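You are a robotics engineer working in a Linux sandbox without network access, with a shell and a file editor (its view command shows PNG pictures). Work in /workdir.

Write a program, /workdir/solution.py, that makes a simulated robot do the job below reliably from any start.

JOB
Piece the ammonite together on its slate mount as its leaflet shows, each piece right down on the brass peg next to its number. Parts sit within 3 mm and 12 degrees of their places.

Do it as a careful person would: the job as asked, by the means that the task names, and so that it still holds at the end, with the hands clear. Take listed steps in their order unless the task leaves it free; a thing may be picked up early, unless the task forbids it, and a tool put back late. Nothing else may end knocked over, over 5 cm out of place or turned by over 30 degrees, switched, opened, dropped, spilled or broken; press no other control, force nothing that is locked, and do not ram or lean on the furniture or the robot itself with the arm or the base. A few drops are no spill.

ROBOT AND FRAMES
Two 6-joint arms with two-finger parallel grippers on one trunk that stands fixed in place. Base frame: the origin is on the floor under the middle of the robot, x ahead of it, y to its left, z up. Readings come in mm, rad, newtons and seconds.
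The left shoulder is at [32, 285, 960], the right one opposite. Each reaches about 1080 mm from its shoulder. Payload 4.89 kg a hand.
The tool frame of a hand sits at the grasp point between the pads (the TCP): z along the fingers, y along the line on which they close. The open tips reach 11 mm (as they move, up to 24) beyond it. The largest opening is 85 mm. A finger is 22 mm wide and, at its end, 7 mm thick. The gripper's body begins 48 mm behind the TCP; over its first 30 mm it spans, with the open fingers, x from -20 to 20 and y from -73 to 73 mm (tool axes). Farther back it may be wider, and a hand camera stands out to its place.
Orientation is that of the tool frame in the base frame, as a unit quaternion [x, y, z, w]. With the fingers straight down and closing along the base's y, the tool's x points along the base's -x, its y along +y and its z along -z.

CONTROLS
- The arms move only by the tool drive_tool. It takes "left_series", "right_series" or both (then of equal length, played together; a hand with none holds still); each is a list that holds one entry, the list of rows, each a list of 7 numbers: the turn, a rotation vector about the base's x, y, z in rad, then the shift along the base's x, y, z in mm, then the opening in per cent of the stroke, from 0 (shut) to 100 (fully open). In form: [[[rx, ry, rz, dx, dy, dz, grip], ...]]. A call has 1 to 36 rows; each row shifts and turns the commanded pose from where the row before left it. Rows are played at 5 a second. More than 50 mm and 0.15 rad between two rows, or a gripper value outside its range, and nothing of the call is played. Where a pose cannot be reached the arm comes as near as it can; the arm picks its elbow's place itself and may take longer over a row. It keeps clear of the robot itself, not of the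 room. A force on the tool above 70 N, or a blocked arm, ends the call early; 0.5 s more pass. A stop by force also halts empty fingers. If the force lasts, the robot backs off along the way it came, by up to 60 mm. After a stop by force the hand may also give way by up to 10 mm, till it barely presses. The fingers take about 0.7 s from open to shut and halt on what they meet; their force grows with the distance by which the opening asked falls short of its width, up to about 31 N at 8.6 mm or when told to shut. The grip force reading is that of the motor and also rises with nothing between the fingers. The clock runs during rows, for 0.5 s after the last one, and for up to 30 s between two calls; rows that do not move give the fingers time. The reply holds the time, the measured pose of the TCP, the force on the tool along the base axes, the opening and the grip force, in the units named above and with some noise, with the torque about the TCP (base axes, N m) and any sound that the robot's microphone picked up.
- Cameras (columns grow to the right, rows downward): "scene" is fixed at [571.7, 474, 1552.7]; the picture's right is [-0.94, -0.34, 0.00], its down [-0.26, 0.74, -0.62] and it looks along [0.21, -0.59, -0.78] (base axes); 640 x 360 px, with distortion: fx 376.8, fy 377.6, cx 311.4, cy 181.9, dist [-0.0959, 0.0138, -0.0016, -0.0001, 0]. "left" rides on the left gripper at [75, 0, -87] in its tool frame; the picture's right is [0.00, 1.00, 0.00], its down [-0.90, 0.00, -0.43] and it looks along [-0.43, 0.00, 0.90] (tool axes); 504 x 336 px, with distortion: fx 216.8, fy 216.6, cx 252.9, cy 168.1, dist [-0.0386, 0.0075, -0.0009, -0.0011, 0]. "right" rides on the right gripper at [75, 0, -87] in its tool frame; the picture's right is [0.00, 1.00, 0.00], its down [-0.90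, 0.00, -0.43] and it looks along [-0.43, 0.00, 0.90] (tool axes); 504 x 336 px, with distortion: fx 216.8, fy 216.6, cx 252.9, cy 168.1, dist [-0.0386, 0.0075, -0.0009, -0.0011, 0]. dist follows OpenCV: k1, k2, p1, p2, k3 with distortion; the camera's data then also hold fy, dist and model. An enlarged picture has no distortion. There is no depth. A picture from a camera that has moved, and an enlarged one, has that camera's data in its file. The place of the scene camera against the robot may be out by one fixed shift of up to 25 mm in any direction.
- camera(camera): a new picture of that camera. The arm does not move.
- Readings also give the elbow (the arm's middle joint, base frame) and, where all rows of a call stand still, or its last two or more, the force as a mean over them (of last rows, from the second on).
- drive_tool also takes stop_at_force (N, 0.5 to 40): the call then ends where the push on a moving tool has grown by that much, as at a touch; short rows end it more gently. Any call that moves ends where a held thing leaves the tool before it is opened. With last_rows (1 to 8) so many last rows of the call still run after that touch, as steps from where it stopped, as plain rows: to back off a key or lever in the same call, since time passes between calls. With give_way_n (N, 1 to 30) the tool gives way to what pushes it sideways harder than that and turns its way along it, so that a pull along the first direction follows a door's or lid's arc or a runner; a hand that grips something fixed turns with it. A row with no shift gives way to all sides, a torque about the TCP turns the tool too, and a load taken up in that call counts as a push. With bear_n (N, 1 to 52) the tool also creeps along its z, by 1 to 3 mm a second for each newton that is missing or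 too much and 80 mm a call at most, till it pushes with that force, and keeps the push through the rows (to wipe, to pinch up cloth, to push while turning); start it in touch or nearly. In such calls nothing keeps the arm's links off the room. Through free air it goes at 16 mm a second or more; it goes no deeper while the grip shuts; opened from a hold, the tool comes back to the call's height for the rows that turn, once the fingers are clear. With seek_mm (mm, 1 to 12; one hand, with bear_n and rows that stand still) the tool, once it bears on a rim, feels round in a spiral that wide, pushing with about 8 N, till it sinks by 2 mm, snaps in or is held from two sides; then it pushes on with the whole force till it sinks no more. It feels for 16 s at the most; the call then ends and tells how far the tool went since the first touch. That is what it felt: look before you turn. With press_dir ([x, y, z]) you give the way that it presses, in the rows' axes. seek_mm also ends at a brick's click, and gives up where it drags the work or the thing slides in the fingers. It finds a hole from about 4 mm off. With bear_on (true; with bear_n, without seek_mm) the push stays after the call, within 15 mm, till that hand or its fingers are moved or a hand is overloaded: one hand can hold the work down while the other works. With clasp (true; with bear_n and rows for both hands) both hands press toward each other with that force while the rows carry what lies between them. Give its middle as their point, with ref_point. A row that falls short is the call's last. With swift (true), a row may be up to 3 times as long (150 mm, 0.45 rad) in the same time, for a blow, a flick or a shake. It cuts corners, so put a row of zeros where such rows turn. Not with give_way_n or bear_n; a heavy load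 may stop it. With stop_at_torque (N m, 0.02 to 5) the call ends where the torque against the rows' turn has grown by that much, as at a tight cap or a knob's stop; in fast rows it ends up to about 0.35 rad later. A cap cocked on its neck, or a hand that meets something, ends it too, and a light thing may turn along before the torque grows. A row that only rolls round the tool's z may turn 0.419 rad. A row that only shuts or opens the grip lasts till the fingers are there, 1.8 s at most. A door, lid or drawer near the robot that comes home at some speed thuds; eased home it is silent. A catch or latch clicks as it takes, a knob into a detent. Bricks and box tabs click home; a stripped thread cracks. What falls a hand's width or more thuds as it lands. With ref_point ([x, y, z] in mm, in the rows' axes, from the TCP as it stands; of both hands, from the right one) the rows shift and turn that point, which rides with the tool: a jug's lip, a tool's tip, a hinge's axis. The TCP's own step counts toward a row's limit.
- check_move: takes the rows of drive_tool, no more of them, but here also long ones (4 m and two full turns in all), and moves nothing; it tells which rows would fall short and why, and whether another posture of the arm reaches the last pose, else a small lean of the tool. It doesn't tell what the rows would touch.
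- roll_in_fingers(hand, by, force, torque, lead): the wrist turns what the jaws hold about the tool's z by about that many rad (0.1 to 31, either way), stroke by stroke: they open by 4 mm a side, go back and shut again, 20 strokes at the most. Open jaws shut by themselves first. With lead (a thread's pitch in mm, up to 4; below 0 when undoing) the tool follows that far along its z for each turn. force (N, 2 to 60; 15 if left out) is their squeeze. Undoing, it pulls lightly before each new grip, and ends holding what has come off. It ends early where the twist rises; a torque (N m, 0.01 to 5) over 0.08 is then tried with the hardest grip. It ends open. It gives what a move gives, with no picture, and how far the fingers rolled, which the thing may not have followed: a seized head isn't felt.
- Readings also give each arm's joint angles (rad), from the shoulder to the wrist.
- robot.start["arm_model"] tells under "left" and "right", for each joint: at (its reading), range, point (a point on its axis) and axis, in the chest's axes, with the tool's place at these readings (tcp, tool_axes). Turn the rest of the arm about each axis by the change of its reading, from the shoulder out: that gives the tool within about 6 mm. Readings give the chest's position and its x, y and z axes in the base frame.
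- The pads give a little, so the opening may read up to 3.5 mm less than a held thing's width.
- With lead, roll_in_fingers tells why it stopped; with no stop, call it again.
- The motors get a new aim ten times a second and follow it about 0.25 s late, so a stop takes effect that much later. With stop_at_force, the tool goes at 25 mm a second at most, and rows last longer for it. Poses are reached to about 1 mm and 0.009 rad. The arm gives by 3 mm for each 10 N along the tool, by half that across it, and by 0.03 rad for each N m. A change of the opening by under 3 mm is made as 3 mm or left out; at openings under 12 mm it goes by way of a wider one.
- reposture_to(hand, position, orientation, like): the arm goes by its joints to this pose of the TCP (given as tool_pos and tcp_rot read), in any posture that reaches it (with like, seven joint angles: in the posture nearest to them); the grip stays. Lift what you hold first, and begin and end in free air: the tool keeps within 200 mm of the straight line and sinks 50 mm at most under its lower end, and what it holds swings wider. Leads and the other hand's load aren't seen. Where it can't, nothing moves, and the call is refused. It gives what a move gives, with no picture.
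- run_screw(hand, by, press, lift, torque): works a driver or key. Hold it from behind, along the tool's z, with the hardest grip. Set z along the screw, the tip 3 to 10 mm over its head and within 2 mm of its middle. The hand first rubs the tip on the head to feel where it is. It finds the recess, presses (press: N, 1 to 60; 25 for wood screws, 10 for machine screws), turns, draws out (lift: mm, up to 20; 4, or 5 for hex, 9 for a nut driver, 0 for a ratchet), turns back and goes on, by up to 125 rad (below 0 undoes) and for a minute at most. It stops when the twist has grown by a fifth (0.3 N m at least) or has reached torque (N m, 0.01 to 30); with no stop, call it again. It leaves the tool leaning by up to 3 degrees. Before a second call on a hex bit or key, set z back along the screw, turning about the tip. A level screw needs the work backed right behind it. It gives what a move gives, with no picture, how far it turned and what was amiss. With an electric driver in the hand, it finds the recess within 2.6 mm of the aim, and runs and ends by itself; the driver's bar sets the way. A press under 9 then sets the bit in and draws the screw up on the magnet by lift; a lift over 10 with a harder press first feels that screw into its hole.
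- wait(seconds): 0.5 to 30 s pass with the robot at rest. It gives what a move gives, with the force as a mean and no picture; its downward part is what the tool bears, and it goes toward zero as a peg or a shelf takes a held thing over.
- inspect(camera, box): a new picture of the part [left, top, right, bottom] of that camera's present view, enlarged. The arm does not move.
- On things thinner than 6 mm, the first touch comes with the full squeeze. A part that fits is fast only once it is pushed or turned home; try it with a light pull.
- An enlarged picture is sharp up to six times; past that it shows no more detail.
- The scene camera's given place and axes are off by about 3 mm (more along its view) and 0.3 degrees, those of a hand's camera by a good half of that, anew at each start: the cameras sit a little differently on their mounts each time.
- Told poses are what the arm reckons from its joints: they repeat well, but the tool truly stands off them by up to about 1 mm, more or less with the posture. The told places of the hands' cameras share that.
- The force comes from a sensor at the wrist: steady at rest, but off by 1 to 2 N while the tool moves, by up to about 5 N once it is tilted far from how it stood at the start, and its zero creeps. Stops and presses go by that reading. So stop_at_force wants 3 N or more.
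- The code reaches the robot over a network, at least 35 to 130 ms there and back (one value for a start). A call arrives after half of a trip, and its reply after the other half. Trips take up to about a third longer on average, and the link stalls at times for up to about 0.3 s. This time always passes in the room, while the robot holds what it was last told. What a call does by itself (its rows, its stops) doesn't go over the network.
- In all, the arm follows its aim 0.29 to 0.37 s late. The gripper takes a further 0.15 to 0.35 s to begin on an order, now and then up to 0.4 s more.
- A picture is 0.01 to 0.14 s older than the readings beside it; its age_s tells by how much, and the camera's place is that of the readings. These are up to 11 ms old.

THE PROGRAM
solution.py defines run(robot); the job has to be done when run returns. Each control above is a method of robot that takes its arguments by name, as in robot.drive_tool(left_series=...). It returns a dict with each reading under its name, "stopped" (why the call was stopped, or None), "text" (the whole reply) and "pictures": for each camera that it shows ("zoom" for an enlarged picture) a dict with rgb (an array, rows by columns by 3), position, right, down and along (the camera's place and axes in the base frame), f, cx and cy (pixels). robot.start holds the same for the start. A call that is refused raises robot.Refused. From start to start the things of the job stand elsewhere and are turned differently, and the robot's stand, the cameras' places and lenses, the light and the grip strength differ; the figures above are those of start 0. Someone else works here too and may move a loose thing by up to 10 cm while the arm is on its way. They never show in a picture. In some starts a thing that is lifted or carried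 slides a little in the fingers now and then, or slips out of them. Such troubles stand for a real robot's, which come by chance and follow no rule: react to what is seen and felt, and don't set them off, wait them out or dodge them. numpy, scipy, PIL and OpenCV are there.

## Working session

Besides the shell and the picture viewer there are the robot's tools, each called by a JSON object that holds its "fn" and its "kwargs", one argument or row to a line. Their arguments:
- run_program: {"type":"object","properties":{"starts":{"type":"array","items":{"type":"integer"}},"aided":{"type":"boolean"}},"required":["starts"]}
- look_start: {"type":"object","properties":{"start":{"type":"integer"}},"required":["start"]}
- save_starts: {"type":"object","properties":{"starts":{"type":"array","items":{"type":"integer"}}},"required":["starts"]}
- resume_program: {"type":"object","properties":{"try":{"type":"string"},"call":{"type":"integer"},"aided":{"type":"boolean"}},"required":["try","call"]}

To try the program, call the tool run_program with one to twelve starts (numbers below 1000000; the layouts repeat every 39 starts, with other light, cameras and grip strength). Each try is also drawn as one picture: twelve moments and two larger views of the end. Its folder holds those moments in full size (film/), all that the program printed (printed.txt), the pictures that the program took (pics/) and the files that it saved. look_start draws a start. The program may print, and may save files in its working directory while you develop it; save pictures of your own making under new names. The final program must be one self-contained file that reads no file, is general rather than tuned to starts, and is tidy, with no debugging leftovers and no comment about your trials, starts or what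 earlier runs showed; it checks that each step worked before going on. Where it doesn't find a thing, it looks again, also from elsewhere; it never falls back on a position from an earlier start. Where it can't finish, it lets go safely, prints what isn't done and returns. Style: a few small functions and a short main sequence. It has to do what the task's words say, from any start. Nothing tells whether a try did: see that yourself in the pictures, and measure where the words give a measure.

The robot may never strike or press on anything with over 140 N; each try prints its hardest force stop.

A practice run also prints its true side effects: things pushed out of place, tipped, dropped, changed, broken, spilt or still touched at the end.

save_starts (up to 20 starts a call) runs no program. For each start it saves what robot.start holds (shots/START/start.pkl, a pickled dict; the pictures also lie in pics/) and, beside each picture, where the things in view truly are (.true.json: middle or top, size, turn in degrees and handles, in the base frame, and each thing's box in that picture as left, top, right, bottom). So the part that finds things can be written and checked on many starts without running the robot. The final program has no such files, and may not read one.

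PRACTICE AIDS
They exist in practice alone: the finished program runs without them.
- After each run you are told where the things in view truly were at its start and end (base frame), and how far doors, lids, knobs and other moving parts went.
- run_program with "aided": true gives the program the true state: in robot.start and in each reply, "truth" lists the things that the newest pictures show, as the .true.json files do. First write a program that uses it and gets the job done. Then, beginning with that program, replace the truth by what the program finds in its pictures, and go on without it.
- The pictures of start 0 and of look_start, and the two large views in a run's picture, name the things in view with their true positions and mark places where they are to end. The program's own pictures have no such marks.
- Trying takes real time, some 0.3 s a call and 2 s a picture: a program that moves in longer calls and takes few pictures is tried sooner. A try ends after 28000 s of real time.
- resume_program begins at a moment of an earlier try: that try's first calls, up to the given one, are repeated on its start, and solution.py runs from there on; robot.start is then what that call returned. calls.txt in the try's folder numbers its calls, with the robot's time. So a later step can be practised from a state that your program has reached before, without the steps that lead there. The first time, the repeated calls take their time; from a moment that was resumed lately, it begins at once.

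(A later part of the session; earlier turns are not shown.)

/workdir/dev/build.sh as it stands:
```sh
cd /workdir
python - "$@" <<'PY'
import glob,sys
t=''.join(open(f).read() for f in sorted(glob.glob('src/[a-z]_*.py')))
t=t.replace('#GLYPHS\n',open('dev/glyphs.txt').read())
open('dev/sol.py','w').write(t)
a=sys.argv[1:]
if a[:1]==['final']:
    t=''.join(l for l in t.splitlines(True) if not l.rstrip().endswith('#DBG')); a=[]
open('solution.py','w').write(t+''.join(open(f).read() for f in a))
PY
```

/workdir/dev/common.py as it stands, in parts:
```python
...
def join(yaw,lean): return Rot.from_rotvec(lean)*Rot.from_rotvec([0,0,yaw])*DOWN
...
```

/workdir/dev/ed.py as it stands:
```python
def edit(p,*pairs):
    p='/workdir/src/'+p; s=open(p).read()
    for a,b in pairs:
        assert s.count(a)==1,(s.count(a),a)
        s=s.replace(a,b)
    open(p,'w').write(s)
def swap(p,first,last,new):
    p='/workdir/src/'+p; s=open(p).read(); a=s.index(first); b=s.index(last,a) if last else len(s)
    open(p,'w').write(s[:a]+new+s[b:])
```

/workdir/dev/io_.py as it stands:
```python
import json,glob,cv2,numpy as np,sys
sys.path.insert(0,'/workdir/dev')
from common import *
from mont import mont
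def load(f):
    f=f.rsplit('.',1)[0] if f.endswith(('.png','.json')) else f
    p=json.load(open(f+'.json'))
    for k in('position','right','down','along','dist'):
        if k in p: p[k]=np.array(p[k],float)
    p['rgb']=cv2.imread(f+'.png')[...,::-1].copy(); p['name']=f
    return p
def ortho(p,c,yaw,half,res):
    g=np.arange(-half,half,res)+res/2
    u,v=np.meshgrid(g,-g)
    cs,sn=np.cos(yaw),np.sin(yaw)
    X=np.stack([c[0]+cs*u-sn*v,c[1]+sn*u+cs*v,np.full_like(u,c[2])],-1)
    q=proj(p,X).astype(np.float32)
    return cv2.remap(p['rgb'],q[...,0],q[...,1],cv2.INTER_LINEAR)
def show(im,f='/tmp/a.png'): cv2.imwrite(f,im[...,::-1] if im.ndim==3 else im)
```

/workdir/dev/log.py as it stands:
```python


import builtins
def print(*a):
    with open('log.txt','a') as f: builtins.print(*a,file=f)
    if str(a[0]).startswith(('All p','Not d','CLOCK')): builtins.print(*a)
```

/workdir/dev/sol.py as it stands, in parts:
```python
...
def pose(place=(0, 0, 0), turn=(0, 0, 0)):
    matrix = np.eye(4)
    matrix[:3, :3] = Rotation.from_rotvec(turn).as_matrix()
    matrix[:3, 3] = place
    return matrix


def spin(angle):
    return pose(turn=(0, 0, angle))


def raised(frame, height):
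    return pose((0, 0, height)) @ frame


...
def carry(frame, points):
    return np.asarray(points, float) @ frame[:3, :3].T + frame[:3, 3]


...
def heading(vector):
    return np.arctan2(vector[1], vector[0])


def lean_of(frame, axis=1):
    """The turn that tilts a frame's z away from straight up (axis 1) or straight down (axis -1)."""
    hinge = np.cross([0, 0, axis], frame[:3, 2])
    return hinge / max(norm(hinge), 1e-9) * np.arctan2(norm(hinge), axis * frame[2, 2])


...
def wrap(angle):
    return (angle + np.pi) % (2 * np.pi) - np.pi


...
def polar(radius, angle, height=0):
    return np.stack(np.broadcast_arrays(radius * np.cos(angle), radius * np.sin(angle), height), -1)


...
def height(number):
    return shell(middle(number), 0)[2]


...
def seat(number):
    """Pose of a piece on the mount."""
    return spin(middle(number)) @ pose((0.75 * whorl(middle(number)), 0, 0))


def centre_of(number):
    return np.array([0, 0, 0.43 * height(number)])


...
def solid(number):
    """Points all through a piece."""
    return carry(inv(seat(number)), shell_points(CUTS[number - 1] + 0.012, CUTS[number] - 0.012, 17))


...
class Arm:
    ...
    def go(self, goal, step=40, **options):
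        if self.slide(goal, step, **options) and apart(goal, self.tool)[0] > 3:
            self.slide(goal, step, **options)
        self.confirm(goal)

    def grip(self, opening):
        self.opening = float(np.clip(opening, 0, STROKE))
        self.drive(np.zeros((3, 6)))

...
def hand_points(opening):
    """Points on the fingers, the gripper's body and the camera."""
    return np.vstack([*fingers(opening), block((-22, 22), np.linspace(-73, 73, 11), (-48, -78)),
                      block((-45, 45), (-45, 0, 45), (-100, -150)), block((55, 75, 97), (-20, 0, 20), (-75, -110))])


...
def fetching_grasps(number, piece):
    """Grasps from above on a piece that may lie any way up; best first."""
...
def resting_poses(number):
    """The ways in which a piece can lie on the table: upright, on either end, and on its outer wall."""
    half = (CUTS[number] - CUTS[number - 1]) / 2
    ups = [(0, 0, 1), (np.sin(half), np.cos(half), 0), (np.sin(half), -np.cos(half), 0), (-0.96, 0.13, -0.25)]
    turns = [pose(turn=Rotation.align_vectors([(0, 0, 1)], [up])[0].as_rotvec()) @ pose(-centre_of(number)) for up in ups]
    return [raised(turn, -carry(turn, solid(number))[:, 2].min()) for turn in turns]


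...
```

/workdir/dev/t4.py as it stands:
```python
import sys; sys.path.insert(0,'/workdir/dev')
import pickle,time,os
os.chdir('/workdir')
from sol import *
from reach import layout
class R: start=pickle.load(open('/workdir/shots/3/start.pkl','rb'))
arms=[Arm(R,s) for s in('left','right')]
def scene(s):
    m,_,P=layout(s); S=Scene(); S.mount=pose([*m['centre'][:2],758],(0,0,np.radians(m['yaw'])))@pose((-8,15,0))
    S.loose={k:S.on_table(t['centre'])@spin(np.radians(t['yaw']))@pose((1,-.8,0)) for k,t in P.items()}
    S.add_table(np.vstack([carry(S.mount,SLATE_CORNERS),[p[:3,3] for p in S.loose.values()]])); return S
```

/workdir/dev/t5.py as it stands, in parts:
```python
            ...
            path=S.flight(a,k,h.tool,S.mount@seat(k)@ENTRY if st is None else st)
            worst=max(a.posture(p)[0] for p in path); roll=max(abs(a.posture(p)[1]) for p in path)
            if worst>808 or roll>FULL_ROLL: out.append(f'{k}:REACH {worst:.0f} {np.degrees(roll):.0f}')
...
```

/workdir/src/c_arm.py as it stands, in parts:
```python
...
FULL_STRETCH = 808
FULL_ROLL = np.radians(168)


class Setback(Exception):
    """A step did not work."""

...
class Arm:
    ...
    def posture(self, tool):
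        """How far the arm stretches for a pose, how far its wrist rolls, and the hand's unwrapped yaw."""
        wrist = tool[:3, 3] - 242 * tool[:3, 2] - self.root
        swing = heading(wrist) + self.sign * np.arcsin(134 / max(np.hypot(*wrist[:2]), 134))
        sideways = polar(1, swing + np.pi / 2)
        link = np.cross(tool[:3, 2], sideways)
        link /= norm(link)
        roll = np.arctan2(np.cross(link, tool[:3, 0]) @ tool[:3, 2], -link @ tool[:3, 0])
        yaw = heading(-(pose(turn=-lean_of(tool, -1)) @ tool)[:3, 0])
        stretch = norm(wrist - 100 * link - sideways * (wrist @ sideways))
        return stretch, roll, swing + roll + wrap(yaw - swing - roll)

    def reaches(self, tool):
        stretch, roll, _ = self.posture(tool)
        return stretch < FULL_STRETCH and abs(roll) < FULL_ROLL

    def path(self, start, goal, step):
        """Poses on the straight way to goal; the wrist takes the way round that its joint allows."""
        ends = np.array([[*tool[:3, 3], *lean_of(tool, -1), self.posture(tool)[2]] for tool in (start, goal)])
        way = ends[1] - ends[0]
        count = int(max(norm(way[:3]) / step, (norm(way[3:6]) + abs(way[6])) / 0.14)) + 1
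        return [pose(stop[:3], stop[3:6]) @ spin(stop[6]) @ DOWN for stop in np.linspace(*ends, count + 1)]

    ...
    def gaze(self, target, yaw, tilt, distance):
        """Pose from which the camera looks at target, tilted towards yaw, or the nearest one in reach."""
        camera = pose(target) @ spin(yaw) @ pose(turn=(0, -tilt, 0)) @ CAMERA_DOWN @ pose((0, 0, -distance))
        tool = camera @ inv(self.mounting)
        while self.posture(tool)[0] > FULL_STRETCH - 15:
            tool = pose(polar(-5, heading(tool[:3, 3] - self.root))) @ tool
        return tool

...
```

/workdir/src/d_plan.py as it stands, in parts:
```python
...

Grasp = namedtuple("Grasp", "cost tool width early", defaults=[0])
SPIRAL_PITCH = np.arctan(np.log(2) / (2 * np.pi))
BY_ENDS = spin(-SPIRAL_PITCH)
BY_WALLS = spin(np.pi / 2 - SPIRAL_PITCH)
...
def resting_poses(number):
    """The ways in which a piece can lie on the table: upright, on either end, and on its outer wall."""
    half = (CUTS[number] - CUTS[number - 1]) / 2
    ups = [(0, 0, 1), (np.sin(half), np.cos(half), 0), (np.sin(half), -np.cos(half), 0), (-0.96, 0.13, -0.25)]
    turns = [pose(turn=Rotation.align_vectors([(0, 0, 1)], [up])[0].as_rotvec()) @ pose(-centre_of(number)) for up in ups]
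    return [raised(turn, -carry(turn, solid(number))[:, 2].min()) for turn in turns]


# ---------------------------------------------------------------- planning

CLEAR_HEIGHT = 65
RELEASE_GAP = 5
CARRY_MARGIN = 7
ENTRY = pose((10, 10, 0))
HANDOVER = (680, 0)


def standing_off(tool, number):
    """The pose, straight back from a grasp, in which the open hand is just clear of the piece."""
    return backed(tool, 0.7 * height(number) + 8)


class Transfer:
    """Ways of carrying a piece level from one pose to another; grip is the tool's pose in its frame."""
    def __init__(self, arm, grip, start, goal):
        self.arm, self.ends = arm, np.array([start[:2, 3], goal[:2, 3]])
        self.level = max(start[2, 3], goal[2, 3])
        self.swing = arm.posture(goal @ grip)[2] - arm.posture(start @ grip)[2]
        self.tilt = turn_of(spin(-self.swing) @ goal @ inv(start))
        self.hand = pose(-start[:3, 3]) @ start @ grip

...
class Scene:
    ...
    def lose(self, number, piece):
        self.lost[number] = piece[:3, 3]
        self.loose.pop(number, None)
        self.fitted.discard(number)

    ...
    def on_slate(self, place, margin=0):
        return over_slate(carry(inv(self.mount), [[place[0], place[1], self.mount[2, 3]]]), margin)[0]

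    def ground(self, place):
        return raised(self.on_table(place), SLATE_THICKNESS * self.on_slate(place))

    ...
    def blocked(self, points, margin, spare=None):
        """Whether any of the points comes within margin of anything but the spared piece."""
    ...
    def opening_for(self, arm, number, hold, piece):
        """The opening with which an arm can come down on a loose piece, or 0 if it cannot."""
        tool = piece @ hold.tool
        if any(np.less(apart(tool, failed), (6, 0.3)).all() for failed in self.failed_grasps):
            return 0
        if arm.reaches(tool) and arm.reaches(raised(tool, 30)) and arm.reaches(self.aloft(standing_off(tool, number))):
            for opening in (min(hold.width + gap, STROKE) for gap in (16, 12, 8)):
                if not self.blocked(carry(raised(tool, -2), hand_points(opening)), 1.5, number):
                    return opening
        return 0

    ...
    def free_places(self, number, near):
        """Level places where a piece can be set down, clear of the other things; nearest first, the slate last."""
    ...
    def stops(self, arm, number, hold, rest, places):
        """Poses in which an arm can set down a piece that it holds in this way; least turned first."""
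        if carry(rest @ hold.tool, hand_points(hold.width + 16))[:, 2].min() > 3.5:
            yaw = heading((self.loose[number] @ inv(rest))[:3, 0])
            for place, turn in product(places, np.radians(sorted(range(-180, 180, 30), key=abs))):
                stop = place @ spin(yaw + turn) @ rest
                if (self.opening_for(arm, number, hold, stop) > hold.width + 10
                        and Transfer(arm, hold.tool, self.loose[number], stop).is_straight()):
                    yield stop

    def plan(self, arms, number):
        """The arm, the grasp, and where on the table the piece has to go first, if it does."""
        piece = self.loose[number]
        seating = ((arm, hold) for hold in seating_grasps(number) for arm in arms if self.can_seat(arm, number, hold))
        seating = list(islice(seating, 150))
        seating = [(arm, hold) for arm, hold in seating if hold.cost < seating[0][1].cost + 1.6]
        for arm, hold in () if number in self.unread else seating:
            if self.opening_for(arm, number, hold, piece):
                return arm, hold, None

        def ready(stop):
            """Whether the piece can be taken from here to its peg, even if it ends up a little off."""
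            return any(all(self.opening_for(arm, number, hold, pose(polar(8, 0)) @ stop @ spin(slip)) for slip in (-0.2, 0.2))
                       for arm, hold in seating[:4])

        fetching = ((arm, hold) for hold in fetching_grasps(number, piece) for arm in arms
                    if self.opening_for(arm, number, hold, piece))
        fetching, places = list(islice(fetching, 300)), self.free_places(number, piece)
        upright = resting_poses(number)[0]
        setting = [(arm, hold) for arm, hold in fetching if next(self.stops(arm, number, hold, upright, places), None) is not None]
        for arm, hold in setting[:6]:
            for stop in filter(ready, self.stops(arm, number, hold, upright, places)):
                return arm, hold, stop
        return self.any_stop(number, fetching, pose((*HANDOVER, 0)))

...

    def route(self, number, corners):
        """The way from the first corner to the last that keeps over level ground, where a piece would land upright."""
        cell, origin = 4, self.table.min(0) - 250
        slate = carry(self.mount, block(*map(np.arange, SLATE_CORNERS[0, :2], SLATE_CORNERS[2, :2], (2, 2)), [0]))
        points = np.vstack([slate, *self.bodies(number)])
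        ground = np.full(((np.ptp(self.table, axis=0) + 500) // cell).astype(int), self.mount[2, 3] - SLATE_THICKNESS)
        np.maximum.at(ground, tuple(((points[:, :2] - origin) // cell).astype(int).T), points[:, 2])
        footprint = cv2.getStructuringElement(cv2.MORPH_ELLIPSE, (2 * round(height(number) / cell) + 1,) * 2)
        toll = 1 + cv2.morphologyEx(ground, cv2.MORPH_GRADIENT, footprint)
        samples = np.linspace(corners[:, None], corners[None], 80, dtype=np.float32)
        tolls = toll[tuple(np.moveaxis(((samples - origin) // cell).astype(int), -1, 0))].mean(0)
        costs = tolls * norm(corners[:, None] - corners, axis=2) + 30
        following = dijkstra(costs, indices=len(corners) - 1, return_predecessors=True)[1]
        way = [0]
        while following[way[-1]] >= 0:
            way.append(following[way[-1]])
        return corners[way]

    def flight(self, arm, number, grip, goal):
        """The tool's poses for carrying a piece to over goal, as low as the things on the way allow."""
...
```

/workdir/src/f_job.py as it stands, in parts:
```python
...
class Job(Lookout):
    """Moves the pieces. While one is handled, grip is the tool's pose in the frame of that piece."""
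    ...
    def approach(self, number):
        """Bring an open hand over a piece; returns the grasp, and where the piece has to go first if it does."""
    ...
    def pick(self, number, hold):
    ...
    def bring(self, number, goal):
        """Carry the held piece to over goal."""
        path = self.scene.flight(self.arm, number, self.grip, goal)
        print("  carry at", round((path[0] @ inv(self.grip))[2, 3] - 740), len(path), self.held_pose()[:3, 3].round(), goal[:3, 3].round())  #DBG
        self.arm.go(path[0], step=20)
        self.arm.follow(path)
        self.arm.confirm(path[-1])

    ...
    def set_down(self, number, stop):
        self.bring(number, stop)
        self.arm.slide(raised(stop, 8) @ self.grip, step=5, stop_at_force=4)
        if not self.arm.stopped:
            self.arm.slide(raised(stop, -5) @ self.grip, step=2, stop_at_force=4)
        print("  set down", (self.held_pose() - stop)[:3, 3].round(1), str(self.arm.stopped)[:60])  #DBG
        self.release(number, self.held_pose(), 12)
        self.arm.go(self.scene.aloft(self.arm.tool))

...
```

```bash
cd /workdir; grep -l strays.pkl dev/*.py; cat dev/t14.py; cat dev/t15.py | head -30; ls runs/*/drops.pkl
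```

```text
dev/t11.py
dev/t15.py
import sys; sys.path.insert(0,'/workdir/dev')
from io_ import load,mont
from t4 import *
import glob
for run in sys.argv[1:]:
    s=int(run.split('start')[-1]); S=scene(s); out={}
    for f in sorted(glob.glob(run+'/pics/*zoom.png'))[1:26]:
        v=View(load(f)); c=cv2.medianBlur(v.rgb,3); side='L' if f<sorted(glob.glob(run+'/pics/*zoom.png'))[6] else 'R'
        def px(points):
            m=paint(np.zeros(c.shape[:2],np.uint8),v,points,1); m=cv2.erode(m,np.ones((9,9))); m[250:]=0; return c[m>0]
        sl=px(carry(S.mount,SLATE_CORNERS))
        m=np.ones(c.shape[:2],np.uint8); paint(m,v,carry(S.mount,SLATE_CORNERS*1.2),0); m[250:]=0; m[:60]=0; m[:,:100]=0; m[:,400:]=0; tb=c[m>0]
        t=f[-12:-9]
        if len(sl)>5000: t+=' slate w%s l%s'%(np.percentile(warmth(sl),[5,50,90]).round(2),np.percentile(sl.sum(1),[5,50,90]).round())
        if len(tb)>5000: t+=' table w%s l%s'%(np.percentile(warmth(tb),[5,50,85]).round(2),np.percentile(tb.sum(1),[5,50,85]).round())
        for k,p in S.loose.items():
            q=px(carry(p,solid(k)))
            if len(q)>700: t+=' | %d w%.2f,%.2f l%.0f'%(k,*np.percentile(warmth(q),[25,50]),np.median(q.sum(1)))
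        out[f]=t
    print(run); print('\n'.join(list(out.values())[::3]))
import sys; sys.path.insert(0,'/workdir/dev')
from io_ import load,mont
from t4 import *
import glob
S=scene(7); S.fitted=set(range(1,9)); [S.loose.pop(k) for k in range(1,9)]; true=S.loose[9]
fs=[f for f in sorted(glob.glob('runs/014_start7/pics/*zoom.png')) if 398<int(f[-12:-9])<412]; print(fs)
views=[View(load(f)) for f in fs]; a=arms[1]
ev=[stray_stone(v,0.08,S.mount,S.bodies(9)+[carry(v.told@inv(a.mounting),f) for f in fingers(85)]) for v in views]
c,sc=spot_stray(views,ev,9,block(835+np.arange(-110,111,3),-381+np.arange(-110,111,3),740+np.arange(7,50,3))); print(c,sc)
p=fit_outline(views,ev,9,c); print(apart(p,true))
ims=[v.rgb[...,::-1].astype(np.uint8) for v in views]+[np.dstack([(e*120+128).astype(np.uint8)]*3) for e in ev]
cv2.imwrite('/tmp/m.png',mont(ims,len(views),0.5))
M,at,shots=pickle.load(open('runs/013_start25/drops.pkl','rb')); old=pickle.load(open('dev/strays.pkl','rb'))
def mk(s):
    v=View.__new__(View); v.rgb=s[3].astype(np.float32); v.camera=v.told=s[4]; v.focal=s[5]; v.centre=s[6]; v.lens=np.zeros(5); return v
S=Scene(); S.mount=M; S.loose={14:pose((674,193,740),(0,0,1.4))}
for k in old:
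    views=[mk(s) for s in shots if s[0]==k]
    ev=[stray_stone(v,0.025,M,S.bodies(k)+[carry(v.told@inv(a.mounting),f) for f in fingers(85)]) for v in views]
    t=carry(old[k],centre_of(k))
    c,sc=spot_stray(views,ev,k,block(t[0]+np.arange(-20,21,3),t[1]+np.arange(-20,21,3),740+np.arange(7,50,3)))
    p=fit_outline(views,ev,k,c); print(k,(c-t).round(),round(sc,2),np.round(apart(p,old[k]),2))
runs/013_start25/drops.pkl
```

```bash
cd /workdir; export OMP_NUM_THREADS=1 OPENBLAS_NUM_THREADS=1; bash dev/build.sh dev/log.py; cat > dev/t19.py <<'EOF'
from t4 import *
def keeps(hold, rest):
    tool = rest @ hold.tool
    return norm(lean_of(tool, -1)) < 1.05 and carry(tool, hand_points(hold.width + 16))[:, 2].min() > 3.5
names=['up','endA','endB','wall','back','inner']
for k in (1,3,5,8,11,14):
    rests=resting_poses(k)
    for up in ((0,0,-1),(1,-.11,0)):
        turn=pose(turn=Rotation.align_vectors([(0,0,1)],[up])[0].as_rotvec())@pose(-centre_of(k)); rests.append(raised(turn,-carry(turn,solid(k))[:,2].min()))
    for n,r in zip(names,rests):
        t=time.time(); H=[h for h in fetching_grasps(k,r) if keeps(h,r)]
        out=[]
        for m,q in zip(names,rests[:4]):
            G=[h for h in H if keeps(h,q)]
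            out.append(f'{m}:{len(G)}'+(f' {G[0].cost:.1f} w{G[0].width} lean{np.degrees(norm(lean_of(r@G[0].tool,-1))):.0f}>{np.degrees(norm(lean_of(q@G[0].tool,-1))):.0f}' if G else ''))
        print(k,n,len(H),' | '.join(out),round(time.time()-t,1))
EOF
cd dev; python t19.py
```

```text
1 up 408 up:408 0.6 w21 lean0>0 | endA:0 | endB:0 | wall:0 0.4
1 endA 454 up:0 | endA:454 1.4 w20 lean4>4 | endB:0 | wall:0 0.2
1 endB 298 up:0 | endA:0 | endB:298 1.4 w19 lean4>4 | wall:0 0.2
1 wall 360 up:0 | endA:0 | endB:0 | wall:360 2.8 w34 lean5>5 0.3
1 back 1454 up:0 | endA:0 | endB:0 | wall:26 4.8 w34 lean20>56 0.4
1 inner 1329 up:3 5.9 w34 lean30>60 | endA:19 3.6 w19 lean16>54 | endB:57 2.1 w19 lean4>54 | wall:0 0.4
3 up 586 up:586 0.6 w25 lean0>0 | endA:0 | endB:0 | wall:0 0.4
3 endA 680 up:0 | endA:680 1.5 w22 lean5>5 | endB:0 | wall:0 0.2
3 endB 434 up:0 | endA:0 | endB:434 1.5 w22 lean5>5 | wall:0 0.2
3 wall 535 up:0 | endA:0 | endB:0 | wall:535 2.8 w39 lean5>5 0.3
3 back 1804 up:0 | endA:0 | endB:0 | wall:49 4.7 w39 lean20>56 0.5
3 inner 1693 up:9 5.4 w39 lean30>60 | endA:46 3.2 w22 lean16>55 | endB:94 1.9 w22 lean4>55 | wall:0 0.4
5 up 760 up:760 0.0 w29 lean0>0 | endA:2 9.3 w30 lean41>49 | endB:0 | wall:0 0.4
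5 endA 909 up:3 6.6 w29 lean34>60 | endA:909 1.3 w25 lean3>3 | endB:0 | wall:0 0.3
5 endB 535 up:0 | endA:0 | endB:535 1.3 w24 lean3>3 | wall:0 0.2
5 wall 684 up:0 | endA:0 | endB:0 | wall:684 2.9 w43 lean5>5 0.3
5 back 2129 up:0 | endA:5 5.7 w29 lean40>52 | endB:0 | wall:88 4.6 w43 lean20>56 0.5
5 inner 2009 up:17 5.2 w43 lean30>60 | endA:82 2.6 w25 lean16>57 | endB:141 1.4 w25 lean4>57 | wall:0 0.4
8 up 1102 up:1102 0.0 w35 lean0>0 | endA:8 7.1 w35 lean40>51 | endB:0 | wall:1 10.5 w33 lean50>54 0.4
8 endA 926 up:9 4.2 w35 lean31>60 | endA:926 1.0 w35 lean10>10 | endB:0 | wall:1 8.7 w31 lean47>51 0.3
8 endB 489 up:0 | endA:0 | endB:489 1.4 w29 lean4>4 | wall:0 0.2
8 wall 861 up:3 9.5 w33 lean44>60 | endA:1 9.1 w31 lean51>47 | endB:0 | wall:861 2.5 w29 lean15>15 0.3
8 back 2441 up:0 | endA:17 5.3 w35 lean40>51 | endB:0 | wall:126 6.0 w37 lean30>46 0.5
8 inner 2194 up:33 4.6 w37 lean30>60 | endA:42 4.2 w29 lean26>54 | endB:99 2.9 w29 lean14>54 | wall:0 0.5
11 up 1456 up:1456 0.0 w44 lean0>0 | endA:53 4.6 w44 lean40>51 | endB:7 8.1 w46 lean51>41 | wall:1 10.5 w46 lean50>54 0.5
11 endA 1383 up:57 3.8 w44 lean32>60 | endA:1383 1.1 w34 lean1>1 | endB:0 | wall:10 6.5 w34 lean49>54 0.3
11 endB 887 up:6 7.1 w46 lean41>51 | endA:0 | endB:887 1.1 w34 lean1>1 | wall:0 0.3
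11 wall 1237 up:5 8.9 w49 lean44>60 | endA:21 6.0 w34 lean44>59 | endB:0 | wall:1237 2.5 w34 lean15>15 0.4
11 back 2718 up:0 | endA:70 4.6 w44 lean40>51 | endB:13 6.4 w48 lean31>59 | wall:229 4.8 w55 lean20>56 0.6
11 inner 2323 up:60 4.8 w55 lean30>60 | endA:132 3.6 w34 lean26>51 | endB:218 2.4 w34 lean14>51 | wall:0 0.5
14 up 1735 up:1735 0.0 w53 lean0>0 | endA:87 4.6 w53 lean40>51 | endB:22 5.7 w52 lean40>53 | wall:3 10.0 w44 lean50>54 0.5
14 endA 1404 up:89 3.1 w53 lean31>60 | endA:1404 0.9 w53 lean9>9 | endB:0 | wall:30 5.5 w40 lean45>54 0.3
14 endB 900 up:20 6.2 w52 lean44>50 | endA:0 | endB:900 1.5 w39 lean5>5 | wall:0 0.3
14 wall 1305 up:7 8.9 w46 lean44>60 | endA:35 5.4 w40 lean44>55 | endB:0 | wall:1305 2.5 w40 lean15>15 0.4
14 back 2846 up:0 | endA:105 4.6 w53 lean40>51 | endB:25 5.7 w52 lean40>53 | wall:237 5.8 w52 lean20>56 0.6
14 inner 2356 up:93 5.1 w52 lean30>60 | endA:116 3.6 w40 lean26>55 | endB:204 2.4 w39 lean14>55 | wall:0 0.5
```

```bash
cd /workdir; export OMP_NUM_THREADS=1 OPENBLAS_NUM_THREADS=1; cat > dev/t19.py <<'EOF'
from t4 import *
def keeps(hold, rest):
    tool = rest @ hold.tool
    return carry(tool, hand_points(hold.width + 8))[:, 2].min() > 3.5
def parting(number,hold,rest):
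    lean=lean_of(rest@hold.tool,-1); a=norm(lean)
    for back in (0,.2,.4):
        piece=pose(turn=-lean*back/max(a,1e-6))@rest
        piece=raised(piece,-carry(piece,solid(number))[:,2].min())
        gap=3.5-carry(piece@hold.tool,hand_points(hold.width+16))[:,2].min()
        if gap<4 and a-back<1.05: return back,gap,np.degrees(a-back)
names=['up','endA','endB','wall','back','inner']
for k in (1,2,3,5,8,11,14):
    rests=resting_poses(k)
    for up in ((0,0,-1),):
        turn=pose(turn=Rotation.align_vectors([(0,0,1)],[up])[0].as_rotvec())@pose(-centre_of(k)); rests.append(raised(turn,-carry(turn,solid(k))[:,2].min()))
    for n,r in list(zip(names,rests))[1:]:
        t=time.time(); H=[h for h in fetching_grasps(k,r) if keeps(h,r)]
        out=[]
        for m,q in zip(names,rests[:4]):
            if m==n: continue
            G=[h for h in H if parting(k,h,q)]
            out.append(f'{m}:{len(G)}'+(f' {G[0].cost:.1f} w{G[0].width} ax{np.abs(G[0].tool[:3,1]).argmax()} lean{np.degrees(norm(lean_of(r@G[0].tool,-1))):.0f}>'+'b%.1f g%.0f %.0f'%parting(k,G[0],q) if G else ''))
        print(k,n,len(H),' | '.join(out),round(time.time()-t,1))
EOF
cd dev; python t19.py
```

```text
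1 endA 480 up:50 3.2 w21 ax0 lean22>b0.4 g-1 57 | endB:1 7.4 w19 ax2 lean54>b0.4 g3 51 | wall:5 5.3 w20 ax2 lean26>b0.4 g0 60 0.3
1 endB 310 up:1 7.9 w22 ax0 lean24>b0.4 g2 57 | endA:1 7.4 w19 ax2 lean54>b0.4 g2 51 | wall:0 0.3
1 wall 290 up:8 7.6 w30 ax1 lean25>b0.4 g2 57 | endA:3 7.9 w20 ax2 lean32>b0.4 g2 53 | endB:1 9.4 w20 ax2 lean47>b0.4 g1 53 0.3
1 back 1397 up:0 | endA:74 2.0 w21 ax0 lean10>b0.4 g3 58 | endB:56 2.3 w21 ax0 lean10>b0.4 g3 59 | wall:397 1.8 w34 ax1 lean0>b0.4 g1 53 0.9
2 endA 457 up:60 2.8 w22 ax0 lean18>b0.4 g-1 57 | endB:0 | wall:9 4.8 w21 ax2 lean21>b0.4 g-1 60 0.3
2 endB 267 up:5 6.3 w23 ax0 lean26>b0.4 g4 47 | endA:0 | wall:1 6.1 w20 ax2 lean41>b0.4 g4 55 0.3
2 wall 311 up:11 7.2 w27 ax1 lean25>b0.4 g3 57 | endA:7 5.3 w20 ax2 lean26>b0.4 g4 58 | endB:3 8.4 w21 ax2 lean37>b0.4 g3 58 0.3
2 back 1532 up:0 | endA:84 2.0 w22 ax0 lean10>b0.4 g3 57 | endB:64 2.3 w22 ax0 lean10>b0.4 g3 58 | wall:430 1.6 w30 ax1 lean0>b0.4 g2 53 1.0
3 endA 706 up:92 3.1 w25 ax0 lean21>b0.4 g-3 57 | endB:0 | wall:23 4.8 w22 ax2 lean25>b0.4 g-0 60 0.4
3 endB 430 up:12 5.3 w26 ax0 lean23>b0.4 g-3 57 | endA:2 7.1 w22 ax2 lean55>b0.4 g4 52 | wall:5 6.5 w21 ax2 lean45>b0.4 g3 55 0.3
3 wall 474 up:27 7.2 w35 ax1 lean25>b0.4 g2 57 | endA:12 6.2 w22 ax2 lean35>b0.4 g-1 52 | endB:2 8.9 w23 ax2 lean47>b0.4 g-0 52 0.4
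3 back 1686 up:0 | endA:133 1.6 w25 ax0 lean10>b0.4 g3 58 | endB:130 1.7 w25 ax0 lean10>b0.4 g3 59 | wall:530 1.7 w39 ax1 lean0>b0.4 g1 53 1.0
5 endA 909 up:157 2.5 w29 ax0 lean19>b0.4 g-3 57 | endB:0 | wall:63 3.9 w25 ax2 lean23>b0.4 g3 60 0.5
5 endB 537 up:24 5.2 w31 ax0 lean21>b0.4 g-5 57 | endA:0 | wall:18 5.9 w24 ax2 lean43>b0.4 g2 55 0.4
5 wall 612 up:52 6.6 w42 ax1 lean25>b0.4 g2 57 | endA:20 4.6 w25 ax2 lean26>b0.4 g-8 60 | endB:7 6.7 w24 ax2 lean40>b0.4 g-4 60 0.4
5 back 2023 up:0 | endA:228 1.0 w29 ax0 lean10>b0.4 g3 58 | endB:214 1.7 w29 ax0 lean10>b0.4 g1 58 | wall:636 1.5 w43 ax1 lean0>b0.4 g-0 53 1.2
8 endA 844 up:183 2.0 w35 ax0 lean14>b0.4 g-4 57 | endB:0 | wall:78 2.6 w29 ax2 lean16>b0.4 g2 60 0.5
8 endB 459 up:38 4.2 w37 ax0 lean16>b0.4 g-4 57 | endA:0 | wall:34 5.2 w29 ax2 lean36>b0.4 g-2 55 0.3
8 wall 810 up:96 6.7 w33 ax1 lean25>b0.4 g-0 57 | endA:63 4.2 w29 ax2 lean26>b0.4 g-6 53 | endB:29 6.0 w29 ax2 lean40>b0.4 g1 53 0.5
8 back 2385 up:0 | endA:346 1.0 w35 ax0 lean10>b0.4 g1 57 | endB:316 1.6 w35 ax0 lean10>b0.4 g4 58 | wall:733 2.1 w37 ax1 lean0>b0.4 g1 53 1.4
11 endA 1366 up:322 1.6 w44 ax0 lean16>b0.4 g-8 57 | endB:0 | wall:159 2.9 w34 ax2 lean19>b0.4 g-3 60 0.7
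11 endB 875 up:130 3.7 w44 ax0 lean27>b0.4 g-14 57 | endA:0 | wall:78 4.9 w34 ax2 lean39>b0.4 g-5 55 0.5
11 wall 1127 up:151 5.0 w54 ax1 lean25>b0.4 g-3 57 | endA:115 3.6 w34 ax2 lean26>b0.4 g-12 56 | endB:54 5.6 w34 ax2 lean40>b0.4 g2 56 0.6
11 back 2650 up:0 | endA:573 1.0 w44 ax0 lean10>b0.4 g-4 57 | endB:593 1.0 w44 ax0 lean10>b0.4 g1 58 | wall:851 2.3 w55 ax1 lean0>b0.4 g-3 53 1.5
14 endA 1374 up:353 1.4 w53 ax0 lean13>b0.4 g-10 57 | endB:0 | wall:175 2.5 w40 ax2 lean15>b0.4 g-7 60 0.7
14 endB 870 up:155 3.4 w52 ax0 lean23>b0.4 g-16 57 | endA:0 | wall:94 4.5 w39 ax2 lean35>b0.4 g2 55 0.5
14 wall 1225 up:178 5.6 w51 ax1 lean25>b0.4 g2 57 | endA:165 3.6 w40 ax2 lean26>b0.4 g-3 52 | endB:88 5.0 w40 ax2 lean40>b0.4 g-5 52 0.6
14 back 2801 up:0 | endA:602 1.0 w53 ax0 lean10>b0.4 g-7 57 | endB:685 1.0 w53 ax0 lean10>b0.4 g-0 58 | wall:948 2.8 w52 ax1 lean0>b0.4 g-2 53 1.6
```

```bash
cd /workdir/dev && python - <<'EOF'
from ed import *
edit('c_arm.py',
('''FULL_ROLL = np.radians(168)
''','''FULL_ROLL = np.radians(168)
WRIST_CLEARANCE = 85

Posture = namedtuple("Posture", "stretch roll yaw wrist_level")
'''),
('''        """How far the arm stretches for a pose, how far its wrist rolls, and the hand's unwrapped yaw."""''',
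 '''        """For a pose: the arm's stretch, its last joint's roll, the hand's unwrapped yaw and the wrist's height."""'''),
('''        stretch = norm(wrist - 100 * link - sideways * (wrist @ sideways))
        return stretch, roll, swing + roll + wrap(yaw - swing - roll)
''','''        joint = wrist - 100 * link - sideways * (wrist @ sideways)
        return Posture(norm(joint), roll, swing + roll + wrap(yaw - swing - roll), self.root[2] + joint[2])
'''),
('''        stretch, roll, _ = self.posture(tool)
        return stretch < FULL_STRETCH and abs(roll) < FULL_ROLL
''','''        stretch, roll, _, level = self.posture(tool)
        return stretch < FULL_STRETCH and abs(roll) < FULL_ROLL and level > self.slate_level + WRIST_CLEARANCE
'''),
('self.posture(tool)[2]]','self.posture(tool).yaw]'),
('self.posture(tool)[0] >','self.posture(tool).stretch >'))
edit('d_plan.py',
('arm.posture(goal @ grip)[2] - arm.posture(start @ grip)[2]','arm.posture(goal @ grip).yaw - arm.posture(start @ grip).yaw'),
('''    return [raised(turn, -carry(turn, solid(number))[:, 2].min()) for turn in turns]

''','''    return [raised(turn, -carry(turn, solid(number))[:, 2].min()) for turn in turns]


def parting(number, hold, rest):
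    """The pose in which to let a piece go so that it settles into a resting pose, or None.

    Where the hand would meet the table, the piece is let go a little tilted or a little above it.
    """
    lean = lean_of(rest @ hold.tool, -1)
    for tilt in (0, 0.2, 0.4):
        piece = pose(turn=-lean * tilt / max(norm(lean), 0.4)) @ rest
        lowest = carry(piece, solid(number))[:, 2].min()
        hand = carry(piece @ hold.tool, hand_points(hold.width + 16))[:, 2].min() - HAND_MARGIN - 0.1
        if lowest - hand < 4 and norm(lean) - tilt < 1:
            return raised(piece, -min(lowest, hand))
    return None

'''),
('''Grasp = namedtuple("Grasp", "cost tool width early", defaults=[0])
''','''Grasp = namedtuple("Grasp", "cost tool width early", defaults=[0])
HAND_MARGIN = 3.5
'''),
('''carry(raised(tool, -2), hand_points(opening)), 1.5, number)''','''carry(tool, hand_points(opening)), HAND_MARGIN, number)'''),
('''        if carry(rest @ hold.tool, hand_points(hold.width + 16))[:, 2].min() > 3.5:
            yaw''','''        rest = parting(number, hold, rest)
        if rest is not None:
            yaw'''))
swap('d_plan.py','''        fetching, places = list(islice(fetching, 300))''','''    def route(''',
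'''        best, places = list(islice(fetching, 6)), self.free_places(number, piece)
        for arm, hold in best:
            for stop in filter(ready, self.stops(arm, number, hold, resting_poses(number)[0], places)):
                return arm, hold, stop
        return self.any_stop(number, [*best, *fetching], pose((*HANDOVER, 0)))

    def any_stop(self, number, holds, near):
        """An arm and grasp out of holds, and a free place for the piece: upright, or else on another side."""
        piece, places = self.loose[number], self.free_places(number, near)
        upright, *sides = resting_poses(number)
        sides.sort(key=lambda rest: rest[2, :3] @ piece[2, :3] > 0.9)
        for rest, (arm, hold) in product([upright, *sides], holds):
            for stop in self.stops(arm, number, hold, rest, places[:10] + places[10::15]):
                return arm, hold, stop
        self.lose(number, piece)
        self.failed_grasps.clear()
        raise Setback(f"no way to move piece {number}")

''')
edit('f_job.py',('raised(stop, -5) @','raised(stop, -2.5) @'))
EOF
cd /workdir; bash dev/build.sh dev/log.py
sed -i "s/^arms=\[Arm(R,s) for s in('left','right')\]/arms=[Arm(R,s) for s in('left','right')]\nfor a in arms: a.slate_level=758/" dev/t4.py
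sed -i 's/a.posture(p)\[0\]/a.posture(p)[0]/' dev/t5.py
cat > dev/t20.py <<'EOF'
from t4 import *
names=['up','endA','endB','wall','back']
def rests(k):
    R=resting_poses(k); turn=pose(turn=(np.pi,0,0))@pose(-centre_of(k)); return R+[raised(turn,-carry(turn,solid(k))[:,2].min())]
def name(k,p): 
    d=[r[2,:3]@p[2,:3] for r in rests(k)]; return int(np.argmax(d)),np.degrees(np.arccos(min(1,max(d))))
def solve(S,k):
    out=[]
    for i in range(5):
        t=time.time()
        try: a,h,st=S.plan(arms,k)
        except Setback as e: out.append(f'FAIL {time.time()-t:.0f}s'); break
        if st is None: out.append('seat'); break
        a.tool=S.loose[k]@h.tool; a.width=h.width
        path=S.flight(a,k,h.tool,st); bad=sum(not a.reaches(p) for p in path)
        j,ang=name(k,st)
        out.append(f'{a.side[0]} c{h.cost:.1f} {names[j]}+{ang:.0f} {time.time()-t:.0f}s'+(f' BAD{bad}' if bad else ''))
        r=rests(k)[j]; S.loose[k]=S.ground(st[:3,3])@spin(heading((st@inv(r))[:3,0]))@r; S.unread=set() if j==0 else {k}
    else: out.append('LOOP')
    return ' > '.join(out)
if __name__=='__main__':
    rng=np.random.default_rng(int(sys.argv[1]))
    for n in range(int(sys.argv[2])):
        s=rng.integers(0,29); S=scene(s); k=int(rng.choice([1,1,2,2,3,3,4,5,6,7,8,9,10,11,12,13,14])); j=int(rng.choice([0,0,1,1,2,2,3,4]))
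        S.fitted=set(range(1,k)); [S.loose.pop(i,None) for i in range(1,k+1)]
        while 1:
            at=S.mount[:3,3]+[rng.uniform(-190,190),rng.uniform(-260,260),0]
            p=S.ground(at)@spin(rng.uniform(0,7))@rests(k)[j]
            pts=carry(raised(p,4),solid(k))
            if not S.blocked(pts,2,k) and (S.blocked(carry(raised(p,16),solid(k))*[1,1,0]+[0,0,p[2,3]*0+S.ground(at)[2,3]+16],15,k) or rng.random()<.1 or S.on_slate(at)): break
        S.loose[k]=p; S.unread={k} if j else set()
        print(s,k,names[j],p[:3,3].round(),'slate' if S.on_slate(at) else 'table',solve(S,k),flush=True)
EOF
cd dev; export OMP_NUM_THREADS=1 OPENBLAS_NUM_THREADS=1; (timeout 550 python t20.py 1 30 > /tmp/a.txt 2>&1 & timeout 550 python t20.py 2 30 > /tmp/b.txt 2>&1; wait); cat /tmp/a.txt /tmp/b.txt
```

```text
13 6 wall [798. 100. 758.] table l c6.7 up+23 3s > seat
27 2 endA [820. -92. 770.] slate r c2.8 up+23 2s > seat
12 6 endA [ 952. -333.  753.] table r c1.3 endA+0 2s > l c2.1 up+23 3s > seat
3 12 endA [728. 165. 756.] table l c4.4 up+23 6s > seat
6 8 wall [950. 126. 760.] table l c6.7 up+23 2s > seat
7 14 wall [707. 169. 770.] table l c5.0 up+23 5s > seat
22 11 wall [ 896. -145.  765.] table r c5.2 endA+23 3s > l c1.6 up+23 5s > seat
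5 2 wall [1050.  274.  753.] table l c5.7 wall+0 2s > l c7.2 up+23 3s > seat
17 3 back [948. 150. 780.] slate l c5.2 endA+23 2s > l c3.1 up+23 3s > seat
0 5 up [914. 119. 740.] table l c0.0 up+0 1s > seat
25 2 up [921. -26. 740.] table l c3.0 up+0 1s > seat
13 6 endB [737. -96. 771.] slate r c4.7 up+23 2s > seat
21 2 endB [ 670. -105.  752.] table r c6.3 up+23 3s > seat
11 8 up [707. -62. 758.] slate seat
26 10 up [939.  86. 740.] table seat
20 3 endA [ 761. -193.  755.] table r c3.1 up+23 3s > seat
11 3 up [734. 104. 758.] slate seat
9 12 wall [1010.  118.  766.] table l c9.1 up+23 2s > seat
9 13 back [ 898. -127.  796.] slate r c3.4 endA+23 5s > l c1.5 up+23 5s > seat
19 9 back [673. 309. 771.] table l c2.0 endA+23 10s > r c3.0 up+23 4s > seat
23 4 wall [1033.  -45.  755.] table FAIL 1s
18 2 endB [928.  44. 752.] table l c2.5 endB+0 1s > l c6.3 up+23 2s > seat
27 10 endA [777. 160. 755.] table l c1.9 up+23 3s > seat
0 3 wall [952.   4. 772.] slate l c6.0 up+23 2s > seat
22 3 endB [673.  49. 773.] slate l c5.3 up+23 3s > seat
2 3 back [700. 106. 762.] table l c2.0 endA+23 4s > l c3.1 up+23 3s > seat
19 3 wall [636. 189. 754.] table l c7.2 up+23 3s > seat
8 1 endB [ 745. -228.  753.] table l c7.9 up+23 2s > seat
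7 1 endB [ 799. -105.  771.] slate l c7.9 up+23 2s > seat
27 5 endA [662.  79. 756.] table l c3.6 up+23 3s > seat
24 3 up [728. 111. 758.] slate seat
8 10 endA [798. 141. 773.] slate l c1.4 up+23 4s > seat
13 1 back [984. -41. 760.] table r c2.6 endA+23 2s > l c3.2 up+23 2s > seat
5 8 endA [779. -86. 754.] table r c2.4 up+23 3s > seat
22 8 up [796. 249. 740.] table seat
3 1 endB [775. 180. 771.] slate l c6.6 up+23 2s > l c0.6 up+0 1s > seat
22 3 endA [605. 201. 755.] table l c6.8 up+23 5s > seat
26 12 up [993. -60. 740.] table r c2.7 up+0 1s > seat
21 4 back [ 868. -246.  763.] table r c8.2 endB+23 5s > l c4.8 up+23 2s > seat
10 14 up [854. -77. 758.] slate seat
19 13 endA [ 627. -110.  762.] table l c1.5 up+23 5s > seat
27 14 wall [953. 221. 770.] table l c9.3 up+23 3s > seat
22 14 wall [ 698. -104.  788.] slate l c5.0 up+23 6s > seat
17 7 up [839. 138. 758.] slate l c0.0 up+0 2s > seat
24 8 endB [724. -84. 772.] slate r c4.2 up+23 2s > seat
18 12 endB [613. 110. 756.] table l c3.3 up+23 6s > seat
15 13 back [ 758. -150.  778.] table l c1.0 endA+23 6s > l c1.5 up+23 5s > seat
7 6 up [743.  38. 758.] slate seat
3 1 up [ 833. -136.  740.] table r c0.6 up+0 2s > seat
4 14 endB [695. -96. 760.] table r c3.4 up+23 4s > seat
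19 11 endA [ 861. -176.  761.] table r c6.1 up+23 4s > seat
13 2 endA [ 791. -269.  752.] table l c7.1 wall+23 3s > l c7.2 up+23 3s > seat
17 4 endA [1027.  -35.  752.] table FAIL 1s
19 1 up [795. -71. 758.] slate seat
12 13 up [ 870. -164.  758.] slate seat
8 14 endA [805. 128. 778.] slate l c1.4 up+23 1s > seat
19 8 endB [970. 194. 754.] table l c4.2 up+23 1s > seat
14 4 wall [ 722. -213.  755.] table l c7.2 up+23 3s > seat
16 12 endA [1044.  -63.  756.] table r c3.7 up+11 2s > seat
22 12 endB [ 645. -155.  756.] table l c3.3 up+23 4s > seat
```

```bash
cd /workdir; cat > dev/x_drop.py <<'EOF'


_move=Job.move
_rng=np.random.default_rng(3)
_todo={1:(-80,-125,0,-1),2:(-117,30,-1,0),3:13,4:(0,95,0,1),5:(-117,-60,-1,0),6:(70,-125,0,-1),8:(-117,30,-1,0),9:12,11:(-5,-125,0,-1)}
def _dropping(job,k):
    S=job.scene
    if k not in _todo: return _move(job,k)
    spot=_todo.pop(k)
    hold,stop=job.approach(k); job.pick(k,hold); arm=job.arm
    if isinstance(spot,tuple):
        x,y,dx,dy=spot; o=_rng.uniform(0.15,0.45)*height(k); p=(x+dx*o,y+dy*o,0)
    else: p=seat(spot)[:3,3]+polar(_rng.uniform(.3,.5)*height(k),_rng.uniform(0,7))
    for i in range(30):
        goal=S.mount@pose(p,(0,0,_rng.uniform(0,7)))
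        if arm.reaches(raised(goal,60)@job.grip): break
    job.bring(k,raised(goal,12)); arm.go(raised(goal,16)@job.grip,step=5,stop_at_force=5)
    print('stray DROP',k,goal[:3,3].round(),round(np.degrees(heading(goal[:3,0]))))
    arm.grip(arm.width+14)
    raise Setback('test drop')
Job.move=_dropping
EOF
bash dev/build.sh dev/log.py dev/x_drop.py; python -c "import solution"
```

```text
(no output)
```

{"fn": "run_program", "kwargs": {
  "starts": [16,9],
  "aided": true
}}

```text
start 16: the program ran to its end; ended at 2331 s after 1293 calls; force stops 0; side effects: none; picture: runs/016_start16/film.png
truly, at the start (base frame, mm): slate mount middle [876.0, -34.0, 754.0], turned -83.0 degrees; ammonite piece middle [817.0, -230.0, 750.0], turned 20.0 degrees; ammonite piece middle [929.0, 278.0, 750.0], turned -150.0 degrees; ammonite piece middle [713.0, -391.0, 751.0], turned 176.0 degrees; ammonite piece middle [1068.0, 187.0, 751.0], turned 39.0 degrees; ammonite piece middle [703.0, 312.0, 752.0], turned 141.0 degrees; ammonite piece middle [886.0, -248.0, 753.0], turned 12.0 degrees; ammonite piece middle [1004.0, -359.0, 754.0], turned 67.0 degrees; ammonite piece middle [821.0, 171.0, 754.0], turned -178.0 degrees; ammonite piece middle [857.0, -364.0, 755.0], turned 139.0 degrees; ammonite piece middle [917.0, 182.0, 756.0], turned -179.0 degrees; ammonite piece middle [704.0, -245.0, 757.0], turned -75.0 degrees; ammonite piece middle [799.0, 254.0, 758.0], turned -141.0 degrees; ammonite piece middle [960.0, -271.0, 759.0], turned 139.0 degrees; ammonite piece middle [704.0, 205.0, 760.0], turned -69.0 degrees
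truly, at the end (base frame, mm): slate mount middle [876.0, -34.0, 754.0], turned -83.0 degrees; ammonite piece middle [884.0, 4.0, 768.0], turned 95.0 degrees; ammonite piece middle [863.0, -7.0, 768.0], turned 146.0 degrees; ammonite piece middle [856.0, -32.0, 769.0], turned -169.0 degrees; ammonite piece middle [868.0, -56.0, 769.0], turned -123.0 degrees; ammonite piece middle [896.0, -65.0, 770.0], turned -83.0 degrees; ammonite piece middle [923.0, -53.0, 771.0], turned -42.0 degrees; ammonite piece middle [937.0, -26.0, 772.0], turned -3.0 degrees; ammonite piece middle [932.0, 6.0, 772.0], turned 34.0 degrees; ammonite piece middle [907.0, 29.0, 773.0], turned 70.0 degrees; ammonite piece middle [872.0, 34.0, 774.0], turned 105.0 degrees; ammonite piece middle [839.0, 16.0, 775.0], turned 138.0 degrees; ammonite piece middle [821.0, -16.0, 776.0], turned 172.0 degrees; ammonite piece middle [824.0, -55.0, 777.0], turned -156.0 degrees; ammonite piece middle [848.0, -89.0, 778.0], turned -123.0 degrees
All pieces are on their pegs.
CLOCK 2331.0

start 9: the program ran to its end; ended at 1749 s after 932 calls; force stops 0; side effects: none; picture: runs/016_start9/film.png
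truly, at the start (base frame, mm): slate mount middle [875.0, -36.0, 754.0], turned -90.0 degrees; ammonite piece middle [725.0, -159.0, 750.0], turned -28.0 degrees; ammonite piece middle [753.0, 201.0, 750.0], turned 167.0 degrees; ammonite piece middle [770.0, -320.0, 751.0], turned -176.0 degrees; ammonite piece middle [1021.0, 211.0, 751.0], turned -100.0 degrees; ammonite piece middle [709.0, 310.0, 752.0], turned -41.0 degrees; ammonite piece middle [879.0, -244.0, 753.0], turned -67.0 degrees; ammonite piece middle [1056.0, -339.0, 754.0], turned -40.0 degrees; ammonite piece middle [693.0, 119.0, 754.0], turned -118.0 degrees; ammonite piece middle [922.0, -328.0, 755.0], turned -173.0 degrees; ammonite piece middle [891.0, 163.0, 756.0], turned -85.0 degrees; ammonite piece middle [709.0, -236.0, 757.0], turned -119.0 degrees; ammonite piece middle [823.0, 280.0, 758.0], turned -149.0 degrees; ammonite piece middle [1003.0, -233.0, 759.0], turned 144.0 degrees; ammonite piece middle [698.0, 46.0, 760.0], turned 177.0 degrees
truly, at the end (base frame, mm): slate mount middle [875.0, -36.0, 754.0], turned -90.0 degrees; ammonite piece middle [706.0, -31.0, 750.0], turned -61.0 degrees; ammonite piece middle [753.0, 201.0, 750.0], turned 167.0 degrees; ammonite piece middle [770.0, -320.0, 751.0], turned -176.0 degrees; ammonite piece middle [1021.0, 211.0, 751.0], turned -100.0 degrees; ammonite piece middle [709.0, 310.0, 752.0], turned -41.0 degrees; ammonite piece middle [879.0, -244.0, 753.0], turned -67.0 degrees; ammonite piece middle [1056.0, -339.0, 754.0], turned -40.0 degrees; ammonite piece middle [692.0, 120.0, 754.0], turned -118.0 degrees; ammonite piece middle [922.0, -328.0, 755.0], turned -173.0 degrees; ammonite piece middle [891.0, 163.0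, 756.0], turned -85.0 degrees; ammonite piece middle [709.0, -236.0, 757.0], turned -119.0 degrees; ammonite piece middle [823.0, 280.0, 758.0], turned -149.0 degrees; ammonite piece middle [1003.0, -233.0, 759.0], turned 144.0 degrees; ammonite piece middle [698.0, 46.0, 760.0], turned 177.0 degrees
Not done (too many setbacks); pieces not fitted: [1, 2, 3, 4, 5, 6, 7, 8, 9, 10, 11, 12, 13, 14]
CLOCK 1749.4
```

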